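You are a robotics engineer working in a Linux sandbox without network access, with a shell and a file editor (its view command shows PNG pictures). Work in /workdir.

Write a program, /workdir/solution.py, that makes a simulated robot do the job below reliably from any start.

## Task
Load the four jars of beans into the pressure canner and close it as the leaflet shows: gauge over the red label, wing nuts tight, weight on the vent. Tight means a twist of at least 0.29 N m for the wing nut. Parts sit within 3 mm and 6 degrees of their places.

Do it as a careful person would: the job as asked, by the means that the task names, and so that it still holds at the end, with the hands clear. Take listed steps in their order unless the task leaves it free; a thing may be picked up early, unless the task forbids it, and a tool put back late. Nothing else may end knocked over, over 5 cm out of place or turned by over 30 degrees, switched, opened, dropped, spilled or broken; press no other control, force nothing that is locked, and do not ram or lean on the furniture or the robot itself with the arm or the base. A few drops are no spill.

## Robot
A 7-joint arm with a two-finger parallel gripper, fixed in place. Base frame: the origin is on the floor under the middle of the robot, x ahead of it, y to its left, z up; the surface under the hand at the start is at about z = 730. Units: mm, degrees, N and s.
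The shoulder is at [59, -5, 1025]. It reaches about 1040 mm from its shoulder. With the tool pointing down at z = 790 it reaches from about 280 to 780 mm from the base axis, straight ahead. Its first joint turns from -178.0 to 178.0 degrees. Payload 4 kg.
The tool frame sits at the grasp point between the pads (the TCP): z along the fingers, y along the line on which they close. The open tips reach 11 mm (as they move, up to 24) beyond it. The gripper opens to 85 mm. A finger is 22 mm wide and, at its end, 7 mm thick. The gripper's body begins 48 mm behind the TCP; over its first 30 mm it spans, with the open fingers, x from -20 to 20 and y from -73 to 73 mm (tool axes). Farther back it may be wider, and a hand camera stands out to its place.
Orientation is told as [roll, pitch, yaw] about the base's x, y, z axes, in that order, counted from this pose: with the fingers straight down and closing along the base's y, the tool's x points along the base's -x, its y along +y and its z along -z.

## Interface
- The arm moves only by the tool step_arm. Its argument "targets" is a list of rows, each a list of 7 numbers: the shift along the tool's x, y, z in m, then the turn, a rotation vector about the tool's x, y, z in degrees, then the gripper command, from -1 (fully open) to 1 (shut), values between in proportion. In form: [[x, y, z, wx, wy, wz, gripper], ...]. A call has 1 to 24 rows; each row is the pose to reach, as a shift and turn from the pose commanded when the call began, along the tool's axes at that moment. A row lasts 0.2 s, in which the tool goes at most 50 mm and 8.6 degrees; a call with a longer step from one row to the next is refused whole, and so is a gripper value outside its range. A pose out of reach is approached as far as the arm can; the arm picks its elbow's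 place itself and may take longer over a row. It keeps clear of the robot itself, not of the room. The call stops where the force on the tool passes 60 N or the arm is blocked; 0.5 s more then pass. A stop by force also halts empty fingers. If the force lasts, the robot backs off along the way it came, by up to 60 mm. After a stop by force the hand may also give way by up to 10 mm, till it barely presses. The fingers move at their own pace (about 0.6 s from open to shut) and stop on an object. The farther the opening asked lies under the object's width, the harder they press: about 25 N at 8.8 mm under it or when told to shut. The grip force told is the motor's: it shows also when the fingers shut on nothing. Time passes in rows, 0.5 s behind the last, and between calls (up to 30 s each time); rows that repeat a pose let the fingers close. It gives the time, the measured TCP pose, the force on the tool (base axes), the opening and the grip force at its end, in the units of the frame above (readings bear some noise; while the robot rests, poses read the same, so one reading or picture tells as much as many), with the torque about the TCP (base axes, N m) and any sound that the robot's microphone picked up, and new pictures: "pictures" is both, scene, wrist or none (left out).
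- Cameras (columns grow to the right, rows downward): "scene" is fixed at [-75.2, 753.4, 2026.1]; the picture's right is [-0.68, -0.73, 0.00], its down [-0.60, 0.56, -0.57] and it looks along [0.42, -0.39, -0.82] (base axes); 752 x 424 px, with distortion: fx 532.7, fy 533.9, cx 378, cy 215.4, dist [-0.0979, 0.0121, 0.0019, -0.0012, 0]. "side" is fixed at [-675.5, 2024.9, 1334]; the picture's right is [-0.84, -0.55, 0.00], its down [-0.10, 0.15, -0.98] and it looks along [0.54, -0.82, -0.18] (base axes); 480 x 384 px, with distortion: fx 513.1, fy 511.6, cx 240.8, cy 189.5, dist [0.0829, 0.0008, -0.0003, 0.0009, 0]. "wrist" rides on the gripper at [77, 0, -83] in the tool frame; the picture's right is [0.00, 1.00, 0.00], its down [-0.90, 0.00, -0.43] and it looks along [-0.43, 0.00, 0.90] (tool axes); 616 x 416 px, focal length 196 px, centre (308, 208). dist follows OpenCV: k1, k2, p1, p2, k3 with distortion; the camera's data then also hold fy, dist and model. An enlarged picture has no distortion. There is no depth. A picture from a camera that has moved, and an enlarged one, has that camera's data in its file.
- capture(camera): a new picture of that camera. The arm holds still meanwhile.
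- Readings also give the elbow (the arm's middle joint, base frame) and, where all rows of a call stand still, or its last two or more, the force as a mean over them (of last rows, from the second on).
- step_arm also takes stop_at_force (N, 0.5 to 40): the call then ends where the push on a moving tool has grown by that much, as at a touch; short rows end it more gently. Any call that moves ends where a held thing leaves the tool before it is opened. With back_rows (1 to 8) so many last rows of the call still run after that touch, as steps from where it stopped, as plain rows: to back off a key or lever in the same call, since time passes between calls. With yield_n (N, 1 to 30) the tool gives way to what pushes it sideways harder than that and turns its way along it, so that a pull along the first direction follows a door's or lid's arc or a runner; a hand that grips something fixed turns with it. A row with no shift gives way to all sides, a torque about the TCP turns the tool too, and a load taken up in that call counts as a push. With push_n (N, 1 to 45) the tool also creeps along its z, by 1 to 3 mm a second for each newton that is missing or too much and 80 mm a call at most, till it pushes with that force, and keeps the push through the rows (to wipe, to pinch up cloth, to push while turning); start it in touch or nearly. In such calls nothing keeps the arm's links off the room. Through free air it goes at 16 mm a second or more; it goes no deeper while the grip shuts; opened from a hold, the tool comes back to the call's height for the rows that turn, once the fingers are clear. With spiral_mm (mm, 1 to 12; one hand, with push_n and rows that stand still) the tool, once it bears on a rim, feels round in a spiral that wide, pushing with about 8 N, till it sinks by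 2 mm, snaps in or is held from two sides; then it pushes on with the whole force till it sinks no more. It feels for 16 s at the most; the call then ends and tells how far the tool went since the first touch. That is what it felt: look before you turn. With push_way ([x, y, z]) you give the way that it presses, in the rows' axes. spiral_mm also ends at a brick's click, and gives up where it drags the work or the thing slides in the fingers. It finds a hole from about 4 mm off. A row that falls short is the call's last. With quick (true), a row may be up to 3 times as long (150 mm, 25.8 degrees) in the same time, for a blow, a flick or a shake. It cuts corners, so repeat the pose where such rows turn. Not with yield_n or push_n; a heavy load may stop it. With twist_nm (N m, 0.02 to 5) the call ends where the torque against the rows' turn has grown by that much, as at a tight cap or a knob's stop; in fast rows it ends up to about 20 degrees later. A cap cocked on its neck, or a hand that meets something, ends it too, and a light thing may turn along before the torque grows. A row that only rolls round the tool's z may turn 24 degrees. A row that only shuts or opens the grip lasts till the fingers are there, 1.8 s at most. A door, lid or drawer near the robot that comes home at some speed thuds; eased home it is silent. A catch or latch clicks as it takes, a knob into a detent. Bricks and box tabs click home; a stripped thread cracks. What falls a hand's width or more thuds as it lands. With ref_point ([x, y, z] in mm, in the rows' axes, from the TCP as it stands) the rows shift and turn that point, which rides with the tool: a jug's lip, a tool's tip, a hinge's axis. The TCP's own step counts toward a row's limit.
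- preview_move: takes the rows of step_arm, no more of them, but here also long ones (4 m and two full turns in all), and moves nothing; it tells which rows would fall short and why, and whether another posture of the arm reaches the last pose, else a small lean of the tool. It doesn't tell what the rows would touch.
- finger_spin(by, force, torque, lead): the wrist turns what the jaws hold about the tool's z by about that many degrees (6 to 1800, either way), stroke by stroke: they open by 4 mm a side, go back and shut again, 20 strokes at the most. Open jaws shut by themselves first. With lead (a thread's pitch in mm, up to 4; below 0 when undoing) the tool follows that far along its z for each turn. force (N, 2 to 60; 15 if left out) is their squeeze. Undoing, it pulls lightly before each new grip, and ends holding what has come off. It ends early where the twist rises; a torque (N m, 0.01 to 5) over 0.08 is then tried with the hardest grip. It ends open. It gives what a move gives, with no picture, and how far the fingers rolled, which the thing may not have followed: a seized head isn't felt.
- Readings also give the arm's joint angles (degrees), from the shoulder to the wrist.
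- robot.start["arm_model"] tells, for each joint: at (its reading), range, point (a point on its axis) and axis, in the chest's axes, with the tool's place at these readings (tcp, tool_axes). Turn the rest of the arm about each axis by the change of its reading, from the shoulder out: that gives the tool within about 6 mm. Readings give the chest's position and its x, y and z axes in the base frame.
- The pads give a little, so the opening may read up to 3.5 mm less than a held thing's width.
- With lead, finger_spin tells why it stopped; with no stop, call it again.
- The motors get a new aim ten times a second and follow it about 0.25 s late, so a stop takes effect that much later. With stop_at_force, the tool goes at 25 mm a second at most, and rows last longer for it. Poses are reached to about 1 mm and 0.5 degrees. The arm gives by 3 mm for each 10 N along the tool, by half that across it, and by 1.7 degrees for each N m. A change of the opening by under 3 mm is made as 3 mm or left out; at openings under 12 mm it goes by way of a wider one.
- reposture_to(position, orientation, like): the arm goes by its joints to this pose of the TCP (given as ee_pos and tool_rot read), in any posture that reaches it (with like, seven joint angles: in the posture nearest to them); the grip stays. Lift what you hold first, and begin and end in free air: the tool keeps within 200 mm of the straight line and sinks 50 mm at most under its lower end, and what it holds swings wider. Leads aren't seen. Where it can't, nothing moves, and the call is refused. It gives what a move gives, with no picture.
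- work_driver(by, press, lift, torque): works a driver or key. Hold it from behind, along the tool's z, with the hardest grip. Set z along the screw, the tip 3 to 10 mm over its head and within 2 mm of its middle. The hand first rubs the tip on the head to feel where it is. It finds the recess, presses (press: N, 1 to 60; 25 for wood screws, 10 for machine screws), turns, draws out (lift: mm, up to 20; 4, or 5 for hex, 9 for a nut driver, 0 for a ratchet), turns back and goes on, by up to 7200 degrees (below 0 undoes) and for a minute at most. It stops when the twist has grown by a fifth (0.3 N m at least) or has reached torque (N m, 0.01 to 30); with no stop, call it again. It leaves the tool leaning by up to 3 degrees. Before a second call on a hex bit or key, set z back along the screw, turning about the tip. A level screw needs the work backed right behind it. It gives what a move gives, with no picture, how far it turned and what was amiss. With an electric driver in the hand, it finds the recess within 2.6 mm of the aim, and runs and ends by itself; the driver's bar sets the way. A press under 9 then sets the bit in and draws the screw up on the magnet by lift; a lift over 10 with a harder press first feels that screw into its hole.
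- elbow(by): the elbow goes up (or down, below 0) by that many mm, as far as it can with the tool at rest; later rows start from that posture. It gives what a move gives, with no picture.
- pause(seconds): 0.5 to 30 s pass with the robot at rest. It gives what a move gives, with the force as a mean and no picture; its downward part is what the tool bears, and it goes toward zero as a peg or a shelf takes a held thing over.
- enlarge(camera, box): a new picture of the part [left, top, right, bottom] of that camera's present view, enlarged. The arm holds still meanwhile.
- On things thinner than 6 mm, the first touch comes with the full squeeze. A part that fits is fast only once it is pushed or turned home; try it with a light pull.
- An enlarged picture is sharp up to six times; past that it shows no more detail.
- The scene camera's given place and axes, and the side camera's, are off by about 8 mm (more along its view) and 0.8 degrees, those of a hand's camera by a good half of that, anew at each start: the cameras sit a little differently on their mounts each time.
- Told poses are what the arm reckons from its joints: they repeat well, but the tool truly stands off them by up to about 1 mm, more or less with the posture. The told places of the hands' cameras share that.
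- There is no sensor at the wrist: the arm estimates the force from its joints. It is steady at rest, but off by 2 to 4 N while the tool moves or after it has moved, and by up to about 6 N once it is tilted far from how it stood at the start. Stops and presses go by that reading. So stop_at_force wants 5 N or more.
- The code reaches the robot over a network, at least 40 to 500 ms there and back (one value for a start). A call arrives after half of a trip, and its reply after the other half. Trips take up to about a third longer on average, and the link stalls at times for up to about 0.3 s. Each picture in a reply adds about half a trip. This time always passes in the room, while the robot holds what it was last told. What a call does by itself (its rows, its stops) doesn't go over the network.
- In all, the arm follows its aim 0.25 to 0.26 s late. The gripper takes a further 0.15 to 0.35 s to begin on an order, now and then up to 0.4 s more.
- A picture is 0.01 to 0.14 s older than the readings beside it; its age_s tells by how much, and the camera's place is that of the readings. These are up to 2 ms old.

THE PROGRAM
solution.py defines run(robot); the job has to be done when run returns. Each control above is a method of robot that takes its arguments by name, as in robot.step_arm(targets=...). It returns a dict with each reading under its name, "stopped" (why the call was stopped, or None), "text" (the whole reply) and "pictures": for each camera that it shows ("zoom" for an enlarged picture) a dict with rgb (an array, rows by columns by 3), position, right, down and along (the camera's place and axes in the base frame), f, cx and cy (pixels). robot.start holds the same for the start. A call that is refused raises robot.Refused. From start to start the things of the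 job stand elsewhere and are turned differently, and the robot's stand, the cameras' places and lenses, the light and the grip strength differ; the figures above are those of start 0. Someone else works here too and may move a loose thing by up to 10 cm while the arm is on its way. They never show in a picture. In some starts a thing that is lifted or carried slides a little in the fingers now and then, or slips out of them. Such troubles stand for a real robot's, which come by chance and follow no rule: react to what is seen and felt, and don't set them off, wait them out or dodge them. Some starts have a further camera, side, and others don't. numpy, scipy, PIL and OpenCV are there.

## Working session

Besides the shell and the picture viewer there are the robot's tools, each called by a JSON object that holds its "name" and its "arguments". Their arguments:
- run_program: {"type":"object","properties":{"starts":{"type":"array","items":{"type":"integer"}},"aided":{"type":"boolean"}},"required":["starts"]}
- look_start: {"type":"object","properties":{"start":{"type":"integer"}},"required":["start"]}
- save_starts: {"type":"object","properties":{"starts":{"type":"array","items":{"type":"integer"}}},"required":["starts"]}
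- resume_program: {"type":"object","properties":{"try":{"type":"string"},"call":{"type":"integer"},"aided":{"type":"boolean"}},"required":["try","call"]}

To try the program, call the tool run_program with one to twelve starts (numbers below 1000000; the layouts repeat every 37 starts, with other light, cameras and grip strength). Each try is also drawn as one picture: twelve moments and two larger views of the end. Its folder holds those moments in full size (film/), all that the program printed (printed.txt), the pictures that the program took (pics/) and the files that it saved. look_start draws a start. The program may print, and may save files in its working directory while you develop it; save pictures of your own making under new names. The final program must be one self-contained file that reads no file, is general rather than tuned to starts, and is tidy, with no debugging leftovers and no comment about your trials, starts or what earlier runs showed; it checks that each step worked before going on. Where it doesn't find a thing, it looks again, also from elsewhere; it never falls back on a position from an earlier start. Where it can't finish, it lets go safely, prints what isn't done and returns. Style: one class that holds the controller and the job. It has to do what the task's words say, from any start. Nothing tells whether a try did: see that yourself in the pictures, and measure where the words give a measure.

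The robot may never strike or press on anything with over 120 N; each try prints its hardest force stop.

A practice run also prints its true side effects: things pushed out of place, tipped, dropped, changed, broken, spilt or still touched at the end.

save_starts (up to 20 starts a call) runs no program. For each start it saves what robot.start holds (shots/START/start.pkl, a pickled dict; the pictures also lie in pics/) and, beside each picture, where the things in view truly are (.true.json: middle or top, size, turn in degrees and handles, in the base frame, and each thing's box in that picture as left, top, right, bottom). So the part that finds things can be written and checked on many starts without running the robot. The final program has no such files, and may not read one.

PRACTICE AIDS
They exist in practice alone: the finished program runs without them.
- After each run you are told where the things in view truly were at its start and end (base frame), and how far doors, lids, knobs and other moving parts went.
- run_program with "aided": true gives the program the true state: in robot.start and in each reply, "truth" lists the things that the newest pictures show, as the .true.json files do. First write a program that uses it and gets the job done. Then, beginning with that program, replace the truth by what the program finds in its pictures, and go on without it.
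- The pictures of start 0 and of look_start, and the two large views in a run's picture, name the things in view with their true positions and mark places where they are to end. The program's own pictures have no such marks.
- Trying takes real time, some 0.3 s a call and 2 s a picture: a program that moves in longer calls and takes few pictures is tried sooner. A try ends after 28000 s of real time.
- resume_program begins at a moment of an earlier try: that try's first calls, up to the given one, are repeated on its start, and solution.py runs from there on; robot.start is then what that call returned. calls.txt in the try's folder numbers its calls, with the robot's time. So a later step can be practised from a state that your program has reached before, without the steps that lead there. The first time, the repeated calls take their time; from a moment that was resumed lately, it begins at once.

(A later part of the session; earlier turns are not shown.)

```bash
cd /workdir && cat runs/035_start44/dev.txt | sed 's/  */ /g' | cut -c1-190
```

```text
 1 start 491.5 [ 482.8 204.9 1119.1] 8 [0.8, -1.4, -7.7] [0.27, 0.11, -0.11] 19.6 20.0 [476.0, 221.0, 1088.0] 1 [32.0, 21.6, 10.6, 66.1, -4.0, 92.6, -14.1]
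 3 494.4 [ 475.7 231.4 1105.4] 23 [-0.7, -3.8, -7.2] [0.51, -0.12, 0.02] 19.5 20.0 [466.0, 248.0, 1075.0] 5 [30.5, 19.9, 6.6, 71.3, -6.4, 85.9, -1.2]
 5 497.4 [ 453.7 289.2 1073.6] 57 [2.0, 0.3, -7.7] [-0.11, 0.25, 0.24] 20.0 20.0 [437.0, 302.0, 1044.0] 14 [25.6, 19.4, -2.7, 79.5, -13.1, 75.0, 31.6]
 7 500.3 [ 414.7 360.5 1033.3] 99 [1.6, -2.1, -7.5] [0.21, 0.23, -0.03] 19.5 20.0 [394.0, 363.0, 1003.0] 19 [24.0, 25.0, -14.2, 81.1, -14.5, 70.1, 67.1]
 9 503.1 [ 386.3 399.9 1010.3] 125 [3.0, -2.4, -7.1] [0.25, 0.24, 0.13] 19.7 20.0 [369.0, 394.0, 979.0] 19 [27.7, 29.7, -18.3, 78.5, -11.4, 70.7, 84.7]
 11 505.2 [ 378.4 409.1 1004.9] 131 [2.5, -2.0, -7.7] [0.19, 0.32, 0.05] 19.3 20.0 [362.0, 402.0, 973.0] 18 [28.9, 30.9, -19.6, 77.4, -9.7, 71.3, 87.9]
 13 508.8 [ 417.4 458.2 1006. ] 131 [2.1, 0.4, -8.1] [-0.15, 0.23, 0.15] 20.4 20.0 [401.0, 451.0, 975.0] 18 [32.7, 39.3, -18.6, 62.4, -7.8, 77.2, 85.1]
 15 511.6 [ 478.9 538.2 1003.9] 131 [0.5, 0.4, -10.2] [-0.02, 0.11, 0.02] 19.6 20.0 [462.0, 531.0, 974.0] 18 [40.3, 58.7, -16.3, 22.9, -5.3, 96.2, 81.3]
 17 513.9 [ 489.9 551.8 1005.8] 131 [1.7, -0.2, -7.2] [-0.19, 0.09, 0.2] 19.6 20.0 [474.0, 546.0, 974.0] 19 [40.8, 60.5, -16.3, 18.7, -5.4, 96.2, 81.8]
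 19 516.2 [490.5 553.8 976.2] 131 [1.5, -0.8, -6.6] [-0.1, 0.1, 0.08] 19.6 20.0 [475.0, 546.0, 945.0] 18 [41.4, 63.5, -15.8, 17.5, -5.0, 96.5, 81.8]
 21 518.9 [ 488. 549.8 1035.7] 131 [2.8, -2.1, -8.1] [0.13, 0.45, 0.18] 20.0 20.0 [473.0, 544.0, 1004.0] 19 [40.8, 58.1, -16.5, 18.6, -5.4, 96.9, 81.6]
FAILED 21 518.9 [ 488. 549.8 1035.7] 131 [2.8, -2.1, -8.1] [0.13, 0.45, 0.18] 20.0 20.0 [473.0, 544.0, 1004.0] 19 [40.8, 58.1, -16.5, 18.6, -5.4, 96.9, 81.6]
```

```bash
cd /workdir; ls; cat mk.sh; wc -l src/*; cat src/a_head.py src/b_models.py src/b2_things.py
```

```text
base.py
exp.py
fit.py
mk.sh
mkres.py
mont.py
pics
rep.py
runs
shots
solution.py
src
start0
sub.py
tmp
cd /workdir; cat src/a_head.py src/b_models.py src/b2_things.py src/c_arm.py src/d_sight.py src/e_job.py src/${1:-dev_run}.py > solution.py; python3 -c "import solution" && wc -l solution.py
   75 src/a_head.py
  125 src/b2_things.py
  129 src/b_models.py
  225 src/c_arm.py
  173 src/d_sight.py
   51 src/dev_collect.py
   11 src/dev_hand.py
   51 src/dev_run.py
   81 src/dev_tmp.py
  609 src/e_job.py
 1530 total
"""Load four jars into the pressure canner and close it as the leaflet shows.

Poses are 4x4 matrices in mm. A thing's frame sits at the middle of its underside. The hand's
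frame sits at the TCP, with z back along the fingers and x toward the hand camera.
"""
import contextlib
import functools
import itertools
from types import SimpleNamespace

import cv2
import numpy as np
from scipy.spatial.transform import Rotation

UP = np.array([0., 0., 1.])
EYE = np.eye(4)
UPPER_ARM, FOREARM, HAND_LENGTH = 420.8, 314.4, 309.5
MAX_REACH, MAX_BEND, MAX_MOMENT = 726., 112., 3600.
CAMERA_PLACE = (77., 0., 83.)
TABLE_HEIGHT = 730.


def wrap(angle, period=360.):
    return (angle + period / 2) % period - period / 2


def toward(angle):
    """Level unit vectors at these bearings."""
    angle = np.radians(angle)
    return np.stack([np.cos(angle), np.sin(angle), np.zeros_like(angle)], -1)


def bearing(vector):
    return np.degrees(np.arctan2(vector[..., 1], vector[..., 0]))


def pose(at=(0, 0, 0), yaw=0., lean=(0, 0, 0)):
    """A pose turned about the vertical by yaw and then by the rotation vector lean."""
    frame = np.eye(4)
    frame[:3, :3] = (cv2.Rodrigues(np.radians(np.array(lean, float)))[0]
                     @ cv2.Rodrigues(np.radians(yaw) * UP)[0])
    frame[:3, 3] = at
    return frame


def split(frame):
    """The inverse of pose: place, yaw and lean."""
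    axis = np.cross(UP, frame[:3, 2])
    size = np.linalg.norm(axis)
    lean = axis / max(size, 1e-9) * np.degrees(np.arctan2(size, frame[2, 2]))
    return frame[:3, 3].copy(), bearing((pose(lean=-lean) @ frame)[:3, 0]), lean


def gap(first, second):
    """The shift and the rotation vector from one pose to another, along the first one's axes."""
    step = np.linalg.inv(first) @ second
    return step[:3, 3], Rotation.from_matrix(step[:3, :3]).as_rotvec(degrees=True)


def alike(first, second, shift, turn):
    return bool(np.all(np.linalg.norm(gap(first, second), axis=1) <= [shift, turn]))


def raised(frame, height):
    return pose(height * UP) @ frame


def apply(frame, points):
    return np.asarray(points) @ frame[:3, :3].T + frame[:3, 3]


def apart(first, second):
    """The level distance between two poses."""
    return np.hypot(*(first[:2, 3] - second[:2, 3]))


def solid(bottom, top, radius=0., out=0., at=0., length=0., width=0., wall=np.inf):
    """An upright prism, out from the axis at the bearing at: a box with round corners, or a tube."""
    return SimpleNamespace(frame=pose(out * toward(at), at), bottom=bottom, top=top, radius=radius,
                           half=np.array([length, width]) / 2, wall=wall)


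def clearance(solids, points, from_above=False):
    """How far points lie outside of all these solids; from above, what they overhang counts as inside."""
    least = np.inf
    for part in solids:
        local = (points - part.frame[:3, 3]) @ part.frame[:3, :3]
        beside = np.abs(local[..., :2]) - part.half
        beside = (np.linalg.norm(np.maximum(beside, 0), axis=-1)
                  + np.minimum(beside.max(-1), 0) - part.radius)
        sides = [beside, -beside - part.wall, local[..., 2] - part.top, part.bottom - local[..., 2]]
        least = np.minimum(least, np.max(sides[:3] if from_above else sides, axis=0))
    return least


def squeeze(room):
    """The cost of passing something with only so much room."""
    return .25 * max(0, 12 - room) ** 2 + 20 * max(0, 2 - room)


def edge_rows(places, first, second, soft=False):
    """Edge points. Each row holds a place, the normals of the two faces that meet there, and
    whether the edge is soft, which is to say that it shows only as part of the outline."""
    places, first, second = np.broadcast_arrays(places, first, second)
    return np.hstack([places, first, second, np.full((len(places), 1), soft)])


def put(frame, edges):
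    """Edge points carried into a frame."""
    turn = frame[:3, :3].T
    return np.hstack([apply(frame, edges[:, :3]), edges[:, 3:6] @ turn, edges[:, 6:9] @ turn, edges[:, 9:]])


def circle(radius, height, count):
    return radius * toward((np.arange(count) + .5) * 360 / count) + height * UP


def ring(radius, height, count, middle=(0, 0, 0)):
    """Edge points of a level circle."""
    return edge_rows(middle + circle(radius, height, count), circle(1, 0, count), UP)


def stations(start, end, spacing):
    """Points spread along a line."""
    count = max(1, int(np.linalg.norm(np.subtract(end, start)) / spacing))
    return np.linspace(start, end, 2 * count + 1)[1::2]


def outline(part, height, spacing):
    """Edge points around a box."""
    corners = np.array([(1, -1, 0), (1, 1, 0), (-1, 1, 0), (-1, -1, 0)]) * [*part.half, 0] + height * UP
    return put(part.frame, np.vstack([
        edge_rows(stations(corners[side], corners[(side + 1) % 4], spacing), toward(90. * side), UP)
        for side in range(4)]))


def contour(profile):
    """The corners of a line of (x, z) pairs that runs anticlockwise, and the normals of its stretches."""
    corners = np.insert(np.array(profile, float), 1, 0, axis=1)
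    normals = np.cross(np.diff(corners, axis=0), [0, 1, 0])
    return corners, -normals / np.linalg.norm(normals, axis=1)[:, None]


def lathe(profile, spacing, count=36):
    """Soft edge points of a round body with this profile of (radius, height) pairs, from the bottom up."""
    corners, normals = contour(profile)
    left, right = (apply(pose(yaw=side * 180 / count), normals) for side in (1, -1))
    edges = [edge_rows(corners[1:-1], normals[:-1], normals[1:], True)]
    edges += [edge_rows(stations(start, end, spacing), *faces, True)
              for start, end, *faces in zip(corners, corners[1:], left, right)
              if np.linalg.norm(end - start) > spacing]
    return np.vstack([put(pose(yaw=yaw), np.vstack(edges)) for yaw in np.arange(count) * 360 / count])


def slab(profile, thickness, spacing):
    """Soft edge points of an upright plate with this profile of (x, z) pairs."""
    corners, normals = contour(profile)
    half = np.array([0, thickness / 2, 0])
    edges = [edge_rows(stations(corner - .8 * half, corner + .8 * half, spacing / 2), *faces, True)
             for corner, *faces in zip(corners[1:], normals, normals[1:])]
    edges += [edge_rows(stations(start, end, spacing) + side, normal, side, True)
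              for start, end, normal in zip(corners, corners[1:], normals) for side in (half, -half)]
    return np.vstack(edges)


@functools.lru_cache
def hand_blocks(opening):
    """Point lattices that fill the parts of the hand. The first seven show in its own camera."""
    half = opening / 2
    tip = -finger_tip(opening)
    knuckle = max(half + 31, 64)
    finger = [((-11, 11, half, half + 7.5, tip), (-11, 11, half, half + 13, tip + 36)),
              ((-12, 12, half, half + 10, tip + 33), (-14, 14, half, half + 31, tip + 48)),
              ((-14, 14, half, half + 31, tip + 48), (-20, 20, 5, knuckle, 62))]
    blocks = [np.multiply(block, [1, 1, side, side, 1]) for block in finger for side in (1, -1)]
    blocks += [((-25, 25, -35, 35, 50), (-30, 38, -45, 45, 85)),
               ((-20, 20, -64, 64, 62), (-20, 20, -66, 66, 96)),
               ((-34, 34, -34, 34, 100), (-36, 36, -36, 36, 230)),
               ((-53, -33, -18, 18, 84), (-53, -33, -18, 18, 122)),
               ((62, 96, -15, 15, 81), (40, 96, -15, 15, 120)),
               ((30, 73, -46, 46, 139), (30, 73, -46, 46, 166))]
    lattices = []
    for low, high in blocks:
        lattices.append(np.array([(x, y, z) for back, front, left, right, z in np.linspace(low, high, 4)
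                                  for x in np.linspace(back, front, 3) for y in np.linspace(left, right, 4)]))
    return lattices


def finger_tip(opening):
    """How far the finger tips reach beyond the TCP."""
    return np.sqrt(57.15 ** 2 - (opening / 2 - 4.9) ** 2) - 32


def edge_tensor(shades):
    """Per pixel: the colour gradient at twice its angle (two parts) and its energy."""
    across, down = (cv2.Sobel(shades, cv2.CV_32F, dx, 1 - dx, scale=1 / 8) for dx in (1, 0))
    return np.dstack([(across ** 2 - down ** 2).sum(2), (2 * across * down).sum(2),
                      (across ** 2 + down ** 2).sum(2)])


def sample(image, pixels, way=cv2.INTER_LINEAR):
    """An image's values at a table of pixel places."""
    return cv2.remap(image, pixels.astype(np.float32), None, way, borderMode=cv2.BORDER_REPLICATE)


STUDS = (0., 120., 240.)
STUD_CIRCLE = 133.
VENT = 62.3


def holds(width, step, first=0, cost=0.):
    return [SimpleNamespace(yaw=yaw % 360, width=width, cost=cost) for yaw in range(first, first + 360, step)]


def model(solids, edges, **facts):
    """A kind of thing.

    solids, edges: its shape. circles: (radius, height) of the round edges by which it is spotted,
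    in steps of cell mm. turns: the turn after which it looks the same, 0 if it is round.
    middle, extent: the height and radius of the space that a close picture of it shows.
    face, tint: points on top, and the range of the log ratios red/green and green/blue there.
    count: how many there are. seat_turns: the step between the turns at which it fits its seat.
    grip: the height at which the pads bear, and how far the TCP is behind that place.
    holds: the ways that the hand may face, each with the width between the pads and a cost.
    fittings: solids of its own that the hand has to keep clear of.
    mass: in kg. farthest: the level distance from the shoulder up to which the arm lifts it well.
    guide: how far over its seat it meets what guides it there. post: what it is put onto.
    play: whether its seat leaves it room to stand off. fixed: whether it is a detail of the canner.
    """
    edges = np.vstack(edges)
    bare = (edges[:, 9] > 0) | (clearance(solids, edges[:, :3] + .8 * (edges[:, 3:6] + edges[:, 6:9])) > 0)
    facts = {"tint": ((-.15, -.15), (.15, .15)), "count": 1, "seat_turns": 15, "fittings": [], "mass": .1, "farthest": np.inf,
             "post": None, "play": False, "fixed": False, **facts}
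    return SimpleNamespace(solids=solids, edges=edges[bare], top=max(part.top for part in solids),
                           wide=facts["extent"] > 100, **facts)


def pot_model():
    """The first stud lies along x, the red label opposite it."""
    lugs = [solid(130, 143.6, out=129, at=at, length=34.5, width=26.2) for at in STUDS]
    studs = [solid(143, 167, 4, STUD_CIRCLE, at) for at in STUDS]
    handles = [solid(94, 106, out=124, at=at, length=28, width=56) for at in (90, 270)]
    edges = [ring(112, 144, 100), ring(104, 144, 100)]
    edges += [outline(lug, lug.top, 3) for lug in lugs] + [outline(handle, handle.top, 4) for handle in handles]
    return model([solid(0, 144, 112, wall=8), *lugs, *studs, *handles], edges, circles=[(112, 144), (104, 144)],
                 cell=3., turns=360, middle=140, extent=175, face=circle(108, 144, 40))


def lid_model():
    """The vent lies along x, the gauge opposite it."""
    bar = solid(52, 64.3, length=18, width=96)
    bosses = [solid(6, 14.3, 13.7, STUD_CIRCLE, at) for at in STUDS]
    necks = [solid(6, 14, out=120, at=at, length=24, width=23) for at in STUDS]
    fittings = [solid(14, 26, 70), solid(20, 54.6, 5, VENT), solid(33, 77, out=68, at=180, length=24, width=44)]
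    edges = [ring(111.5, 14, 90), ring(100, 14.4, 48), outline(bar, bar.top, 4)]
    edges += [ring(*size, 20, boss.frame[:3, 3]) for boss in bosses for size in ((13.85, 14.2), (4.7, 15))]
    return model([solid(0, 14, 111.5), bar, *bosses, *necks, *fittings], edges, circles=[(111.5, 14), (100, 14.4)],
                 cell=3., turns=360, middle=20, extent=175, face=circle(106, 14, 40),
                 holds=holds(19.6, 180, 90), grip=(58, 5), fittings=fittings, mass=.9, farthest=738, seat_turns=360, guide=23)


def rack_model():
    """One of its four rings lies along x."""
    dots = [apply(pose(yaw=45.), [13.83 * x, 13.83 * y, 0]) for x in range(-6, 7) for y in range(-6, 7)]
    edges = [ring(100.2, 7, 120)] + [ring(2.8, 7, 4, dot) for dot in dots if 20 < np.hypot(*dot[:2]) < 88]
    return model([solid(0, 7, 100), solid(0, 100, 4), solid(100, 122, 11)], edges, circles=[(100, 7)],
                 cell=3., turns=90, middle=20, extent=130, face=circle(95, 7, 40),
                 holds=holds(21.6, 15), grip=(111, 7), mass=.25, farthest=835, seat_turns=90, guide=138, play=True)


def jar_model():
    edges = [lathe([(0, 0), (25.6, 0), (29.2, 3.6), (29.2, 80)], 5), ring(29.2, 77.4, 48), ring(27.2, 89.3, 48),
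             ring(27.2, 103.5, 48), ring(21.4, 103.3, 24)]
    return model([solid(2, 82, 28.8), solid(82, 103.2, 26.9)], edges,
                 circles=[(27.3, 103.5)], cell=1.5, turns=0, middle=95, extent=55, face=circle(14, 103, 20),
                 tint=((0, .42), (.32, .9)), count=4, holds=holds(57.2, 15), grip=(88, 8), mass=.4, guide=31, play=True)


def nut_model():
    """Its wings lie along x."""
    wings = [solid(bottom, top, out=out, at=at, length=length, width=6) for at in (0, 180)
             for bottom, top, out, length in ((6, 18.5, 15, 8), (10, 21, 20.5, 5))]
    wing = slab([(11.7, 4.9), (19, 4.9), (23.6, 10.3), (23.7, 23.2), (7.5, 17.2)], 7.45, 2)
    hub = lathe([(0, 0), (11.8, 0), (11.8, 17.4), (0, 17.4)], 3)
    return model([solid(0, 17.3, 11.4), *wings], [hub, ring(4.25, 18, 20), wing, put(pose(yaw=180.), wing)],
                 circles=[(11.7, 17), (4.25, 18)], cell=1.2, turns=180, middle=15, extent=45, face=circle(8, 18, 20),
                 count=3, grip=(9.5, 17.5), guide=6, post="stud",
                 holds=holds(24., 180) + holds(24., 180, 20, 2.) + holds(24., 180, -20, 2.) + holds(47.5, 180, 90, 8.))


def weight_model():
    body = lathe([(0, 0), (16, 0), (16, 25), (15.45, 26.4), (14.1, 27), (10.9, 27), (10.9, 37.4), (10.15, 39.15),
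                  (8.4, 39.9), (0, 39.9)], 3)
    return model([solid(0, 25, 15.5), solid(25, 38, 10.5)], [body, ring(10.9, 27.2, 24), ring(15.85, 25.4, 24)],
                 circles=[(16, 24), (11, 38)], cell=1.2, turns=0, middle=25, extent=45, face=circle(6, 40, 20),
                 tint=((.25, -.2), (1.6, .25)), holds=holds(31.2, 15), grip=(15, 16), guide=19.6, post="vent")


def ear_model():
    """An ear of the lid, with the stud that stands through it. Heights count from the lid's underside."""
    return model([solid(7, 14, 13.5, wall=8.2), solid(0, 28, 4)], [ring(13.85, 14.2, 40), ring(4.7, 15, 20)],
                 circles=[(13.85, 14.2), (4.7, 15)], cell=.8, turns=0, middle=20, extent=24, fixed=True)


def stud_model():
    return model([solid(0, 27.5, 3.6)], [ring(3, 29, 20), lathe([(3.95, 16), (3.95, 28), (3, 29)], 1.5)],
                 middle=22, extent=20, fixed=True)


def vent_model():
    flats = [put(pose(yaw=yaw), edge_rows(stations((7, -3.5, 32), (7, 3.5, 32), 1.7), toward(0.), UP))
             for yaw in np.arange(30., 360, 60)]
    return model([solid(0, 52.5, 3.6)], [ring(2.5, 54.6, 16), ring(4, 53, 24), lathe([(4, 33), (4, 53)], 2), *flats],
                 middle=45, extent=20, fixed=True)


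MODELS = dict(pot=pot_model(), lid=lid_model(), rack=rack_model(), jar=jar_model(), nut=nut_model(),
              weight=weight_model(), ear=ear_model(), stud=stud_model(), vent=vent_model())
PARTS = ("lid", "rack", "jar", "nut", "weight")
LABEL = np.array([112.5 * toward(at) + height * UP for at in np.arange(166., 195, 4) for height in (55, 70, 85)])
FAINT_EDGE = 1e-3
SURE = .5
GAPE = 18.
FORK_OPENING, FORK_LAG, FORK_END = 29., 38., -112.
BOSS_TOP, PITCH = 15., 1.25
SEARCH = ((0, 0), (-.8, 0), (.8, 0), (0, .8), (0, -.8), (0, 0), (-1.5, 0), (1.5, 0), (-1, 1), (-1, -1),
          (0, 0), (1, 1), (1, -1))
ON_TABLE = (30., 30., 0., 0., 0., 10.)
```

```bash
cd /workdir; cat src/c_arm.py src/d_sight.py
```

```text
class Canner:
    """The arm's controller, its sight and the job."""

    def __init__(self, robot):
        self.robot = robot
        self.reading = {}
        self.things = []
        self.held, self.grasp = None, EYE
        self.last_lost = None
        self.offsets = []
        self.note(robot.start)
        self.opening = self.reading["width"]
        chest = np.array(self.reading["chest position"])
        self.shoulder = chest + np.array([*robot.start["arm_model"]["point"][0][:2], 0.])
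        self.mount = np.linalg.inv(self.hand) @ self.told_camera(robot.start["pictures"]["wrist"])
        self.mount[:3, 3] = CAMERA_PLACE
        self.mount_error = EYE
        self.table = TABLE_HEIGHT
        self.white = self.wood = np.zeros(2)

    # ------------------------------------------------------------------ arm

    def note(self, reply):
        """Keep the readings of a reply; tell whether the call ran to its end."""
        self.reading.update(reply)
        self.hand = pose(self.reading["ee_pos"] + np.median(self.offsets[-9:] or [np.zeros(3)], 0), 180.)
        self.hand[:3, :3] = Rotation.from_euler(
            "xyz", self.reading["tool_rot"], degrees=True).as_matrix() @ self.hand[:3, :3]
        if self.held:
            self.held.frame = self.hand @ np.linalg.inv(self.grasp)
        return not reply["stopped"]

    def azimuth(self, frame):
        return bearing(frame[..., :3, 3] - self.shoulder)

    def radius(self, frame):
        return apart(frame, pose(self.shoulder))

    def posture(self, hand):
        """Reach, wrist bend and wrist twist of the arm at these hand poses, with the elbow up."""
        wrist = hand[..., :3, 3] + HAND_LENGTH * hand[..., :3, 2] - self.shoulder
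        reach = np.linalg.norm(wrist, axis=-1)
        fold = (FOREARM ** 2 + reach ** 2 - UPPER_ARM ** 2) / (2 * FOREARM * reach)
        slope = (np.arcsin(wrist[..., 2] / reach) - np.arccos(np.clip(fold, -1, 1)))[..., None]
        forearm = toward(bearing(wrist)) * np.cos(slope) + UP * np.sin(slope)
        forearm = np.einsum("...i,...ij->...j", forearm, hand[..., :3, :3])
        return reach, np.degrees(np.arccos(np.clip(-forearm[..., 2], -1, 1))), -bearing(forearm)

    def moment(self, hand, mass):
        """What the shoulder bears, in kg mm, with this mass in the hand."""
        return 3.14 * self.radius(hand @ pose(HAND_LENGTH * UP)) + (1.21 + mass) * self.radius(hand)

    def within_reach(self, hand, point):
        """This hand pose, leant toward the robot about a point as far as the arm needs it."""
        axis = toward(bearing(point - self.shoulder) - 90)
        for angle in np.arange(0, 60, .5):
            leant = pose(point, lean=angle * axis) @ pose(-point) @ hand
            reach, bend, _ = self.posture(leant)
            if reach <= MAX_REACH and bend <= MAX_BEND:
                break
        return leant

    def follow(self, path, **guard):
        """Run through these hand poses; tell whether nothing stopped the arm."""
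        grip = float(np.clip(1 - 2 * self.opening / 85, -1, 1))
        for first in range(0, len(path), 22):
            rows = []
            for hand in path[first:first + 22]:
                shift, turn = gap(self.hand, hand)
                rows.append([*map(float, np.r_[shift / 1000, turn] * [1, -1, -1, 1, -1, -1]), grip])
            if not self.note(self.robot.step_arm(targets=rows, pictures="none", **guard)):
                return False
        return True

    def pivot(self):
        """The frame that is kept on course, as the hand sees it: that of a held thing, else its own."""
        return np.linalg.inv(self.grasp) if self.held else EYE

    def move(self, goal, stride=45., **guard):
        """Glide to a hand pose; tell whether nothing stopped the arm."""
        ends, pivot = [self.hand, goal], self.pivot()
        (start, yaw, lean), (end, end_yaw, end_lean) = (split(hand @ pivot) for hand in ends)
        sides = [self.azimuth(hand) + wrap(split(hand)[1] - self.azimuth(hand)) for hand in ends]
        turn = sides[1] - sides[0] + wrap(end_yaw - yaw - sides[1] + sides[0])
        first, last = (np.array([np.hypot(*p[:2]), bearing(p), p[2]])
                       for p in (start - self.shoulder, end - self.shoulder))
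        count = 1
        while True:
            path = []
            for part in np.arange(1, count + 1) / count:
                part -= .1 * np.sin(2 * np.pi * part)
                radius, azimuth, height = first + part * (last - first)
                point = self.shoulder + radius * toward(azimuth) + height * UP
                frame = pose(point, yaw + part * turn, lean + part * (end_lean - lean))
                path.append(self.within_reach(frame @ np.linalg.inv(pivot), point))
            steps = np.linalg.norm([gap(*pair) for pair in zip([self.hand] + path, path)], axis=2)
            haste = max((steps / [stride, 7.5]).max(), abs(turn) / 7.5 / count)
            if haste <= 1 or count > 100:
                return self.follow(path, **guard)
            count = int(count * haste) + 1

    def go(self, goal, stride=45.):
        """Glide to a hand pose through free air. Something that comes off the fingers halts the arm once."""
        for _ in range(3):
            arrived = self.move(goal, stride)
            self.check_hold()
            if arrived:
                return
            if "held thing" not in self.reading["stopped"]:
                break
        raise RuntimeError("the arm was stopped on its way")

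    def descend(self, goal, force=7., stride=8.):
        """Go down to a hand pose, stopping at a touch; a stop counts once it comes twice in one place."""
        for _ in range(4):
            height = self.hand[2, 3]
            arrived = self.move(goal, stride, stop_at_force=force)
            self.check_hold()
            if arrived or height - self.hand[2, 3] < 1:
                break
        return arrived

    def holding(self):
        return bool(self.held) and self.reading["width"] > self.held.width - 8

    def check_hold(self):
        if self.held and not self.holding():
            raise RuntimeError("the " + self.held.kind + " slipped out of the fingers")

    def headroom(self):
        """The height at which the pivot passes over everything on the table."""
        tops = [thing.frame[2, 3] + MODELS[thing.kind].top for thing in self.things if thing is not self.held]
        return max([self.table + MODELS["pot"].top, *tops]) + 45

    def travel(self, goal):
        """Go to a hand pose by a way that passes over everything on the table."""
        ends, pivot = [self.hand, goal], self.pivot()
        way = []
        if apart(self.hand @ pivot, goal @ pivot) > 15 or np.linalg.norm(gap(*ends)[1]) > 12:
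            tops = [raised(hand, max(0., self.headroom() - (hand @ pivot)[2, 3])) for hand in ends]
            inner = []
            for hand in tops:
                radius = self.radius(hand @ pivot)
                shift = (np.clip(radius, 400, 520) - radius) * toward(self.azimuth(hand @ pivot))
                inner.append(pose(shift) @ hand)
            swing = np.linalg.norm(gap(*tops)[1]) > 40
            way = [tops[0], *(inner if swing else []), tops[1]]
        stride = 20. if self.held and MODELS[self.held.kind].mass > .5 else 45.
        for hand in way:
            if not any(alike(hand, other, 8, 3) for other in (self.hand, goal)):
                self.go(hand, stride)
        self.go(goal, stride)

    def set_opening(self, width):
        """Drive the fingers to this opening and give the opening that they reach."""
        self.opening = width
        grip = float(np.clip(1 - 2 * width / 85, -1, 1))
        self.note(self.robot.step_arm(targets=[[0, 0, 0, 0, 0, 0, grip]] * 2, pictures="none"))
        return self.reading["width"]

    def straighten(self, hand):
        """Go to a hand pose in free air, with the elbow brought straight up."""
        reach, bend, twist = self.posture(hand)
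        like = [float(angle) for angle in (self.azimuth(hand), 15, 0, 85, 0, bend, twist)]
        turn = Rotation.from_matrix((hand @ pose(yaw=180.))[:3, :3]).as_euler("xyz", degrees=True)
        try:
            self.note(self.robot.reposture_to(
                position=hand[:3, 3].tolist(), orientation=turn.tolist(), like=like))
        except self.robot.Refused:
            self.travel(hand)

    # --------------------------------------------------------------- camera

    @staticmethod
    def told_camera(picture):
        camera = pose(picture["position"])
        axes = np.array([picture[axis] for axis in ("right", "down", "along")]).T
        camera[:3, :3] = Rotation.from_matrix(axes).as_matrix()
        return camera

    def snap(self, point=None, radius=None):
        """A picture of the hand camera: all that it sees, or enlarged around a point.

        The camera's told place stands a little off the arm's readings; these are made to agree with it.
        """
        if point is None:
            picture = self.robot.capture(camera="wrist")["pictures"]["wrist"]
        else:
            whole = self.robot.start["pictures"]["wrist"]
            size = np.array(whole["rgb"].shape[1::-1])
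            seen = apply(np.linalg.inv(self.hand @ self.mount @ self.mount_error), point)
            depth = max(seen[2], 1.)
            half = size / 2 * np.clip(2 * whole["f"] * radius / depth / size[1], 1 / 6, .98)
            middle = np.clip([whole["cx"], whole["cy"]] + whole["f"] * seen[:2] / depth, half, size - half)
            box = [int(round(edge)) for edge in (*(middle - half), *(middle + half))]
            picture = self.robot.enlarge(camera="wrist", box=box)["pictures"]["zoom"]
        view = self.make_view(picture, self.reading["width"])
        self.offsets.append(view.hand[:3, 3] - self.reading["ee_pos"])
        self.hand = view.hand
        return view

    def make_view(self, picture, opening):
        camera = self.told_camera(picture)
        shades = cv2.GaussianBlur(np.log(picture["rgb"].astype(np.float32) + 25), (0, 0), .8)
        view = SimpleNamespace(rgb=picture["rgb"], shades=shades, tensor=edge_tensor(shades), camera=camera,
                               focal=picture["f"], centre=np.array([picture["cx"], picture["cy"]]) - .5,
                               hand=camera @ np.linalg.inv(self.mount), clear=np.zeros(shades.shape[:2], np.uint8))
        view.clear[3:-3, 3:-3] = 1
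        for block in hand_blocks(opening)[:7]:
            corners = self.project(view, apply(view.hand, block)).astype(np.int32)
            cv2.fillConvexPoly(view.clear, cv2.convexHull(corners), 0)
        return view

    def viewpoint(self, point, distance, side, slant, lift=0.):
        """The hand pose that shows a point from this distance, lift degrees over the picture's middle.

        The camera stands at the bearing side from the point, counted from straight away from the
        robot, and its line of sight to the point slants from the vertical.
        """
        sight = apply(self.mount, distance * np.array([0, -np.sin(np.radians(lift)), np.cos(np.radians(lift))]))
        own_slant = np.degrees(np.arctan2(*(self.mount[[0, 2], 3] - sight[[0, 2]])))
        hand = (pose(point, bearing(point - self.shoulder) + side)
                @ pose(lean=(0, slant - own_slant, 0)) @ pose(-sight))
        return self.within_reach(hand, point)

    # ---------------------------------------------------------------- sight

    def project(self, view, points, mount_error=None):
        camera = view.camera @ (self.mount_error if mount_error is None else mount_error)
        seen = (points - camera[:3, 3]) @ camera[:3, :3]
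        return view.centre + view.focal * seen[..., :2] / np.maximum(seen[..., 2:], 1.)

    @staticmethod
    def scale(view, kind, frame):
        """Pixels for each mm at a thing."""
        return view.focal / max(apply(np.linalg.inv(view.camera) @ frame, MODELS[kind].middle * UP)[2], 30.)

    def profiles(self, view, edges, frame, reach):
        """The picture along the normals of model edges, up to reach pixels to either side."""
        pixels = self.project(view, apply(frame, edges[:, :3]))
        along = self.project(view, apply(frame, edges[:, :3] + .1 * np.cross(edges[:, 3:6], edges[:, 6:9]))) - pixels
        normals = along[:, ::-1] * [1, -1] / (np.linalg.norm(along, axis=1)[:, None] + 1e-9)
        offsets = np.linspace(-reach, reach, 2 * int(np.clip(2 * reach, 3, 16)) + 1)
        tensor = sample(view.tensor, pixels[:, None] + offsets[:, None] * normals[:, None], cv2.INTER_CUBIC)
        across, down = normals.T[..., None]
        aligned = tensor[..., 0] * (across ** 2 - down ** 2) + tensor[..., 1] * 2 * across * down
        clear = sample(view.clear, pixels[None], cv2.INTER_NEAREST)[0] > 0
        agreement = aligned.mean(1) / (np.abs(tensor[..., 2]).mean(1) + FAINT_EDGE * min(1, 1.5 / reach))
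        return SimpleNamespace(pixels=pixels, normals=normals, offsets=offsets, clear=clear,
                               strength=np.sqrt(np.maximum(aligned, 0)), agreement=agreement * clear)

    @staticmethod
    def facing(kind, view, frame):
        """The model's sharp edges, and those of its soft ones that lie on its outline."""
        edges = MODELS[kind].edges
        rays = apply(np.linalg.inv(frame), view.camera[:3, 3]) - edges[:, :3]
        return edges[(edges[:, 9] == 0) | ((rays * edges[:, 3:6]).sum(1) * (rays * edges[:, 6:9]).sum(1) < 0)]

    def visible(self, kind, view, frame):
        """The model's edges that neither the thing itself nor a thing of another kind hides."""
        edges = self.facing(kind, view, frame)
        places = apply(frame, edges[:, :3])
        rays = view.camera[:3, 3] - places
        rays /= np.linalg.norm(rays, axis=1)[:, None]
        points = places[:, None] + np.r_[2:12:2, 12:170:6][:, None] * rays[:, None]
        screens = [(kind, frame)] + [
            (thing.kind, thing.frame) for thing in self.things
            if thing.kind != kind and not (MODELS[kind].fixed and thing.seated)
            and apart(thing.frame, frame) < MODELS[kind].extent + MODELS[thing.kind].extent]
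        shown = np.ones(len(edges), bool)
        for other, place in screens:
            shown[shown] = clearance(MODELS[other].solids, apply(np.linalg.inv(place), points[shown])).min(1) > -.2
        return edges[shown]

    def match(self, view, edges, frame, reach):
        """For model edges with a picture edge nearby: their places, that edge's pixels and its normals."""
        seen = self.profiles(view, edges, frame, reach + 1)
        before, here, after = seen.strength[:, :-2], seen.strength[:, 1:-1], seen.strength[:, 2:]
        offsets = seen.offsets[1:-1]
        peaks = np.sqrt(here) * (here >= before) * (here > after) * (here ** 2 > FAINT_EDGE / 2)
        best = np.arange(len(edges)), np.argmax(peaks * np.exp(-.5 * (offsets / reach) ** 2), axis=1)
        found = seen.clear & (peaks[best] > 0)
        between = (before - after)[best] / np.minimum((before - 2 * here + after)[best], -1e-9) / 2
        shifts = offsets[best[1]] + between * (offsets[1] - offsets[0])
        return edges[found, :3], (seen.pixels + shifts[:, None] * seen.normals)[found], seen.normals[found]

    def fit(self, kind, views, frame, slack=ON_TABLE, pivot=None, mount_slack=(0.,) * 6, spread=4.):
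        """Lay a model's edges on those in the pictures, starting within spread mm of them.

        slack tells how far the thing may shift and turn along the pivot's axes, and mount_slack
        the same for the camera on its mount.
        """
        slack = np.r_[slack, mount_slack]
        free, prior = np.eye(12)[slack > 0], np.diag(slack[slack > 0] ** -2.)
        pivot = frame if pivot is None else pivot
        within, mount_error = np.linalg.inv(pivot) @ frame, self.mount_error

        def moved(change):
            change = change @ free
            return (pivot @ pose(change[:3], lean=change[3:6]) @ within,
                    mount_error @ pose(change[6:9], lean=change[9:]))

        def misses(change):
            thing, camera = moved(change)
            return np.concatenate([
                ((self.project(view, apply(thing, points), camera) - pixels) * normals).sum(1) * 3 / reach
                for view, reach, (points, pixels, normals) in zip(views, reaches, matches)])

        change = np.zeros(len(free))
        shown = [self.visible(kind, view, frame) for view in views]
        if min(map(len, shown)) < 8:
            return frame
        for width in np.geomspace(spread, .4, 7):
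            reaches = [max(1.5, width * self.scale(view, kind, frame)) for view in views]
            matches = [self.match(view, edges, frame, reach) for view, edges, reach in zip(views, shown, reaches)]
            miss = misses(change)
            slopes = np.array([misses(change + .01 * axis) - miss for axis in np.eye(len(free))]).T / .01
            step = np.zeros(len(free))
            for _ in range(6):
                weighed = slopes.T / (1 + (miss + slopes @ step) ** 2) * min(1, 40 * len(views) / (len(miss) + 1))
                step = -np.linalg.solve(weighed @ slopes + prior, weighed @ miss + prior @ change)
            change = change + step
            frame, self.mount_error = moved(change)
        return frame

    def support(self, kind, view, frame):
        """How well a picture bears out a thing at this pose, from 0 to 1."""
        reach = max(1.5, .5 * self.scale(view, kind, frame))
        edges = self.visible(kind, view, frame)
        if len(edges) < 8:
            return 0.
        seen = self.profiles(view, edges, frame, reach)
        return seen.agreement.sum() / max(seen.clear.sum(), .25 * len(self.facing(kind, view, frame)))

    def spots(self, kind, view, frame, span, count):
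        """The poses, up to span from this one, where the picture best shows the model's circles."""
        shape = MODELS[kind]
        cell = max(shape.cell, .7 / self.scale(view, kind, frame))
        steps = np.arange(-(span + shape.circles[0][0]) // cell - 3, (span + shape.circles[0][0]) // cell + 5) * cell
        x, y = np.meshgrid(steps, steps)
        blurred = cv2.GaussianBlur(view.shades, (0, 0), max(.3, .5 * cell * self.scale(view, kind, frame)))
        score = 0
        for radius, height in shape.circles:
            pixels = self.project(view, apply(frame, np.dstack([x, y, np.full_like(x, height)])))
            tensor = edge_tensor(sample(blurred, pixels))
            weight = sample(view.clear, pixels, cv2.INTER_NEAREST) / (tensor[..., 2] + FAINT_EDGE)
            near = np.arange(-(radius // cell) - 2, radius // cell + 3)
            near = near + 1j * near[:, None]
            band = np.exp(-.5 * ((np.abs(near) - radius / cell) / .6) ** 2)
            kernel = band / band.sum() * np.exp(2j * np.angle(near))
            for index, part in enumerate((kernel.real, kernel.imag)):
                score = score + cv2.filter2D(tensor[..., index] * weight, -1, part, borderType=cv2.BORDER_CONSTANT)
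        score[np.hypot(x, y) > span] = 0
        found = []
        for _ in range(count):
            best = np.unravel_index(score.argmax(), score.shape)
            if score[best] > .15 * len(shape.circles):
                found.append(frame @ pose((x[best], y[best], 0)))
            score[np.hypot(x - x[best], y - y[best]) < shape.circles[0][0] / 2] = 0
        return found

    def best_turn(self, kind, view, frame):
        """The pose turned about its axis so that the model's edges agree best with the picture."""
        shape = MODELS[kind]
        reach = max(1.5, (1.5 if kind == "rack" else shape.cell) * self.scale(view, kind, frame))
        step = 5 if kind == "nut" else 1.5
        turns = [frame @ pose(yaw=yaw) for yaw in np.arange(-shape.turns / 2, shape.turns / 2 + 1, step)]
        return max(turns, key=lambda turn: self.profiles(
            view, self.facing(kind, view, turn), turn, reach).agreement.mean())

    def sightings(self, kind, view, frame, span, count=3, depth=0.):
        """Likely poses of a thing within span mm of this one and depth mm of its level, the best first."""
        found = []
        for height in np.arange(-depth, depth + 1, 7):
            for spot in self.spots(kind, view, raised(frame, height), span, count):
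                spot = self.fit(kind, [view], self.best_turn(kind, view, spot), (30, 30, depth, 0, 0, 10),
                                spread=1.5 * MODELS[kind].cell)
                found.append((self.support(kind, view, spot), spot))
        return sorted(found, key=lambda sighting: -sighting[0])

    def tints(self, view, points):
        """The log ratios red/green and green/blue at those of the points that are in view."""
        pixels = self.project(view, points)[None]
        rgb = np.log(sample(view.rgb, pixels)[0] + 5.)[sample(view.clear, pixels, cv2.INTER_NEAREST)[0] > 0]
        return rgb[:, :2] - rgb[:, 1:] - self.white

    def share(self, view, points, low, high):
        """The share of these points that show a tint in this range."""
        tints = self.tints(view, points)
        return ((tints > low) & (tints < high)).all(1).sum() / max(len(tints), len(points) / 3)

    def looks_right(self, kind, view, frame):
        """Whether what is seen there has the thing's colour and stands on the table."""
        shape = MODELS[kind]
        around = apply(frame, circle(.8 * shape.extent, 0, 24))
        return (self.share(view, apply(frame, shape.face), *shape.tint) > .5
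                and self.share(view, around, self.wood - .2, self.wood + .2) > .2)
```

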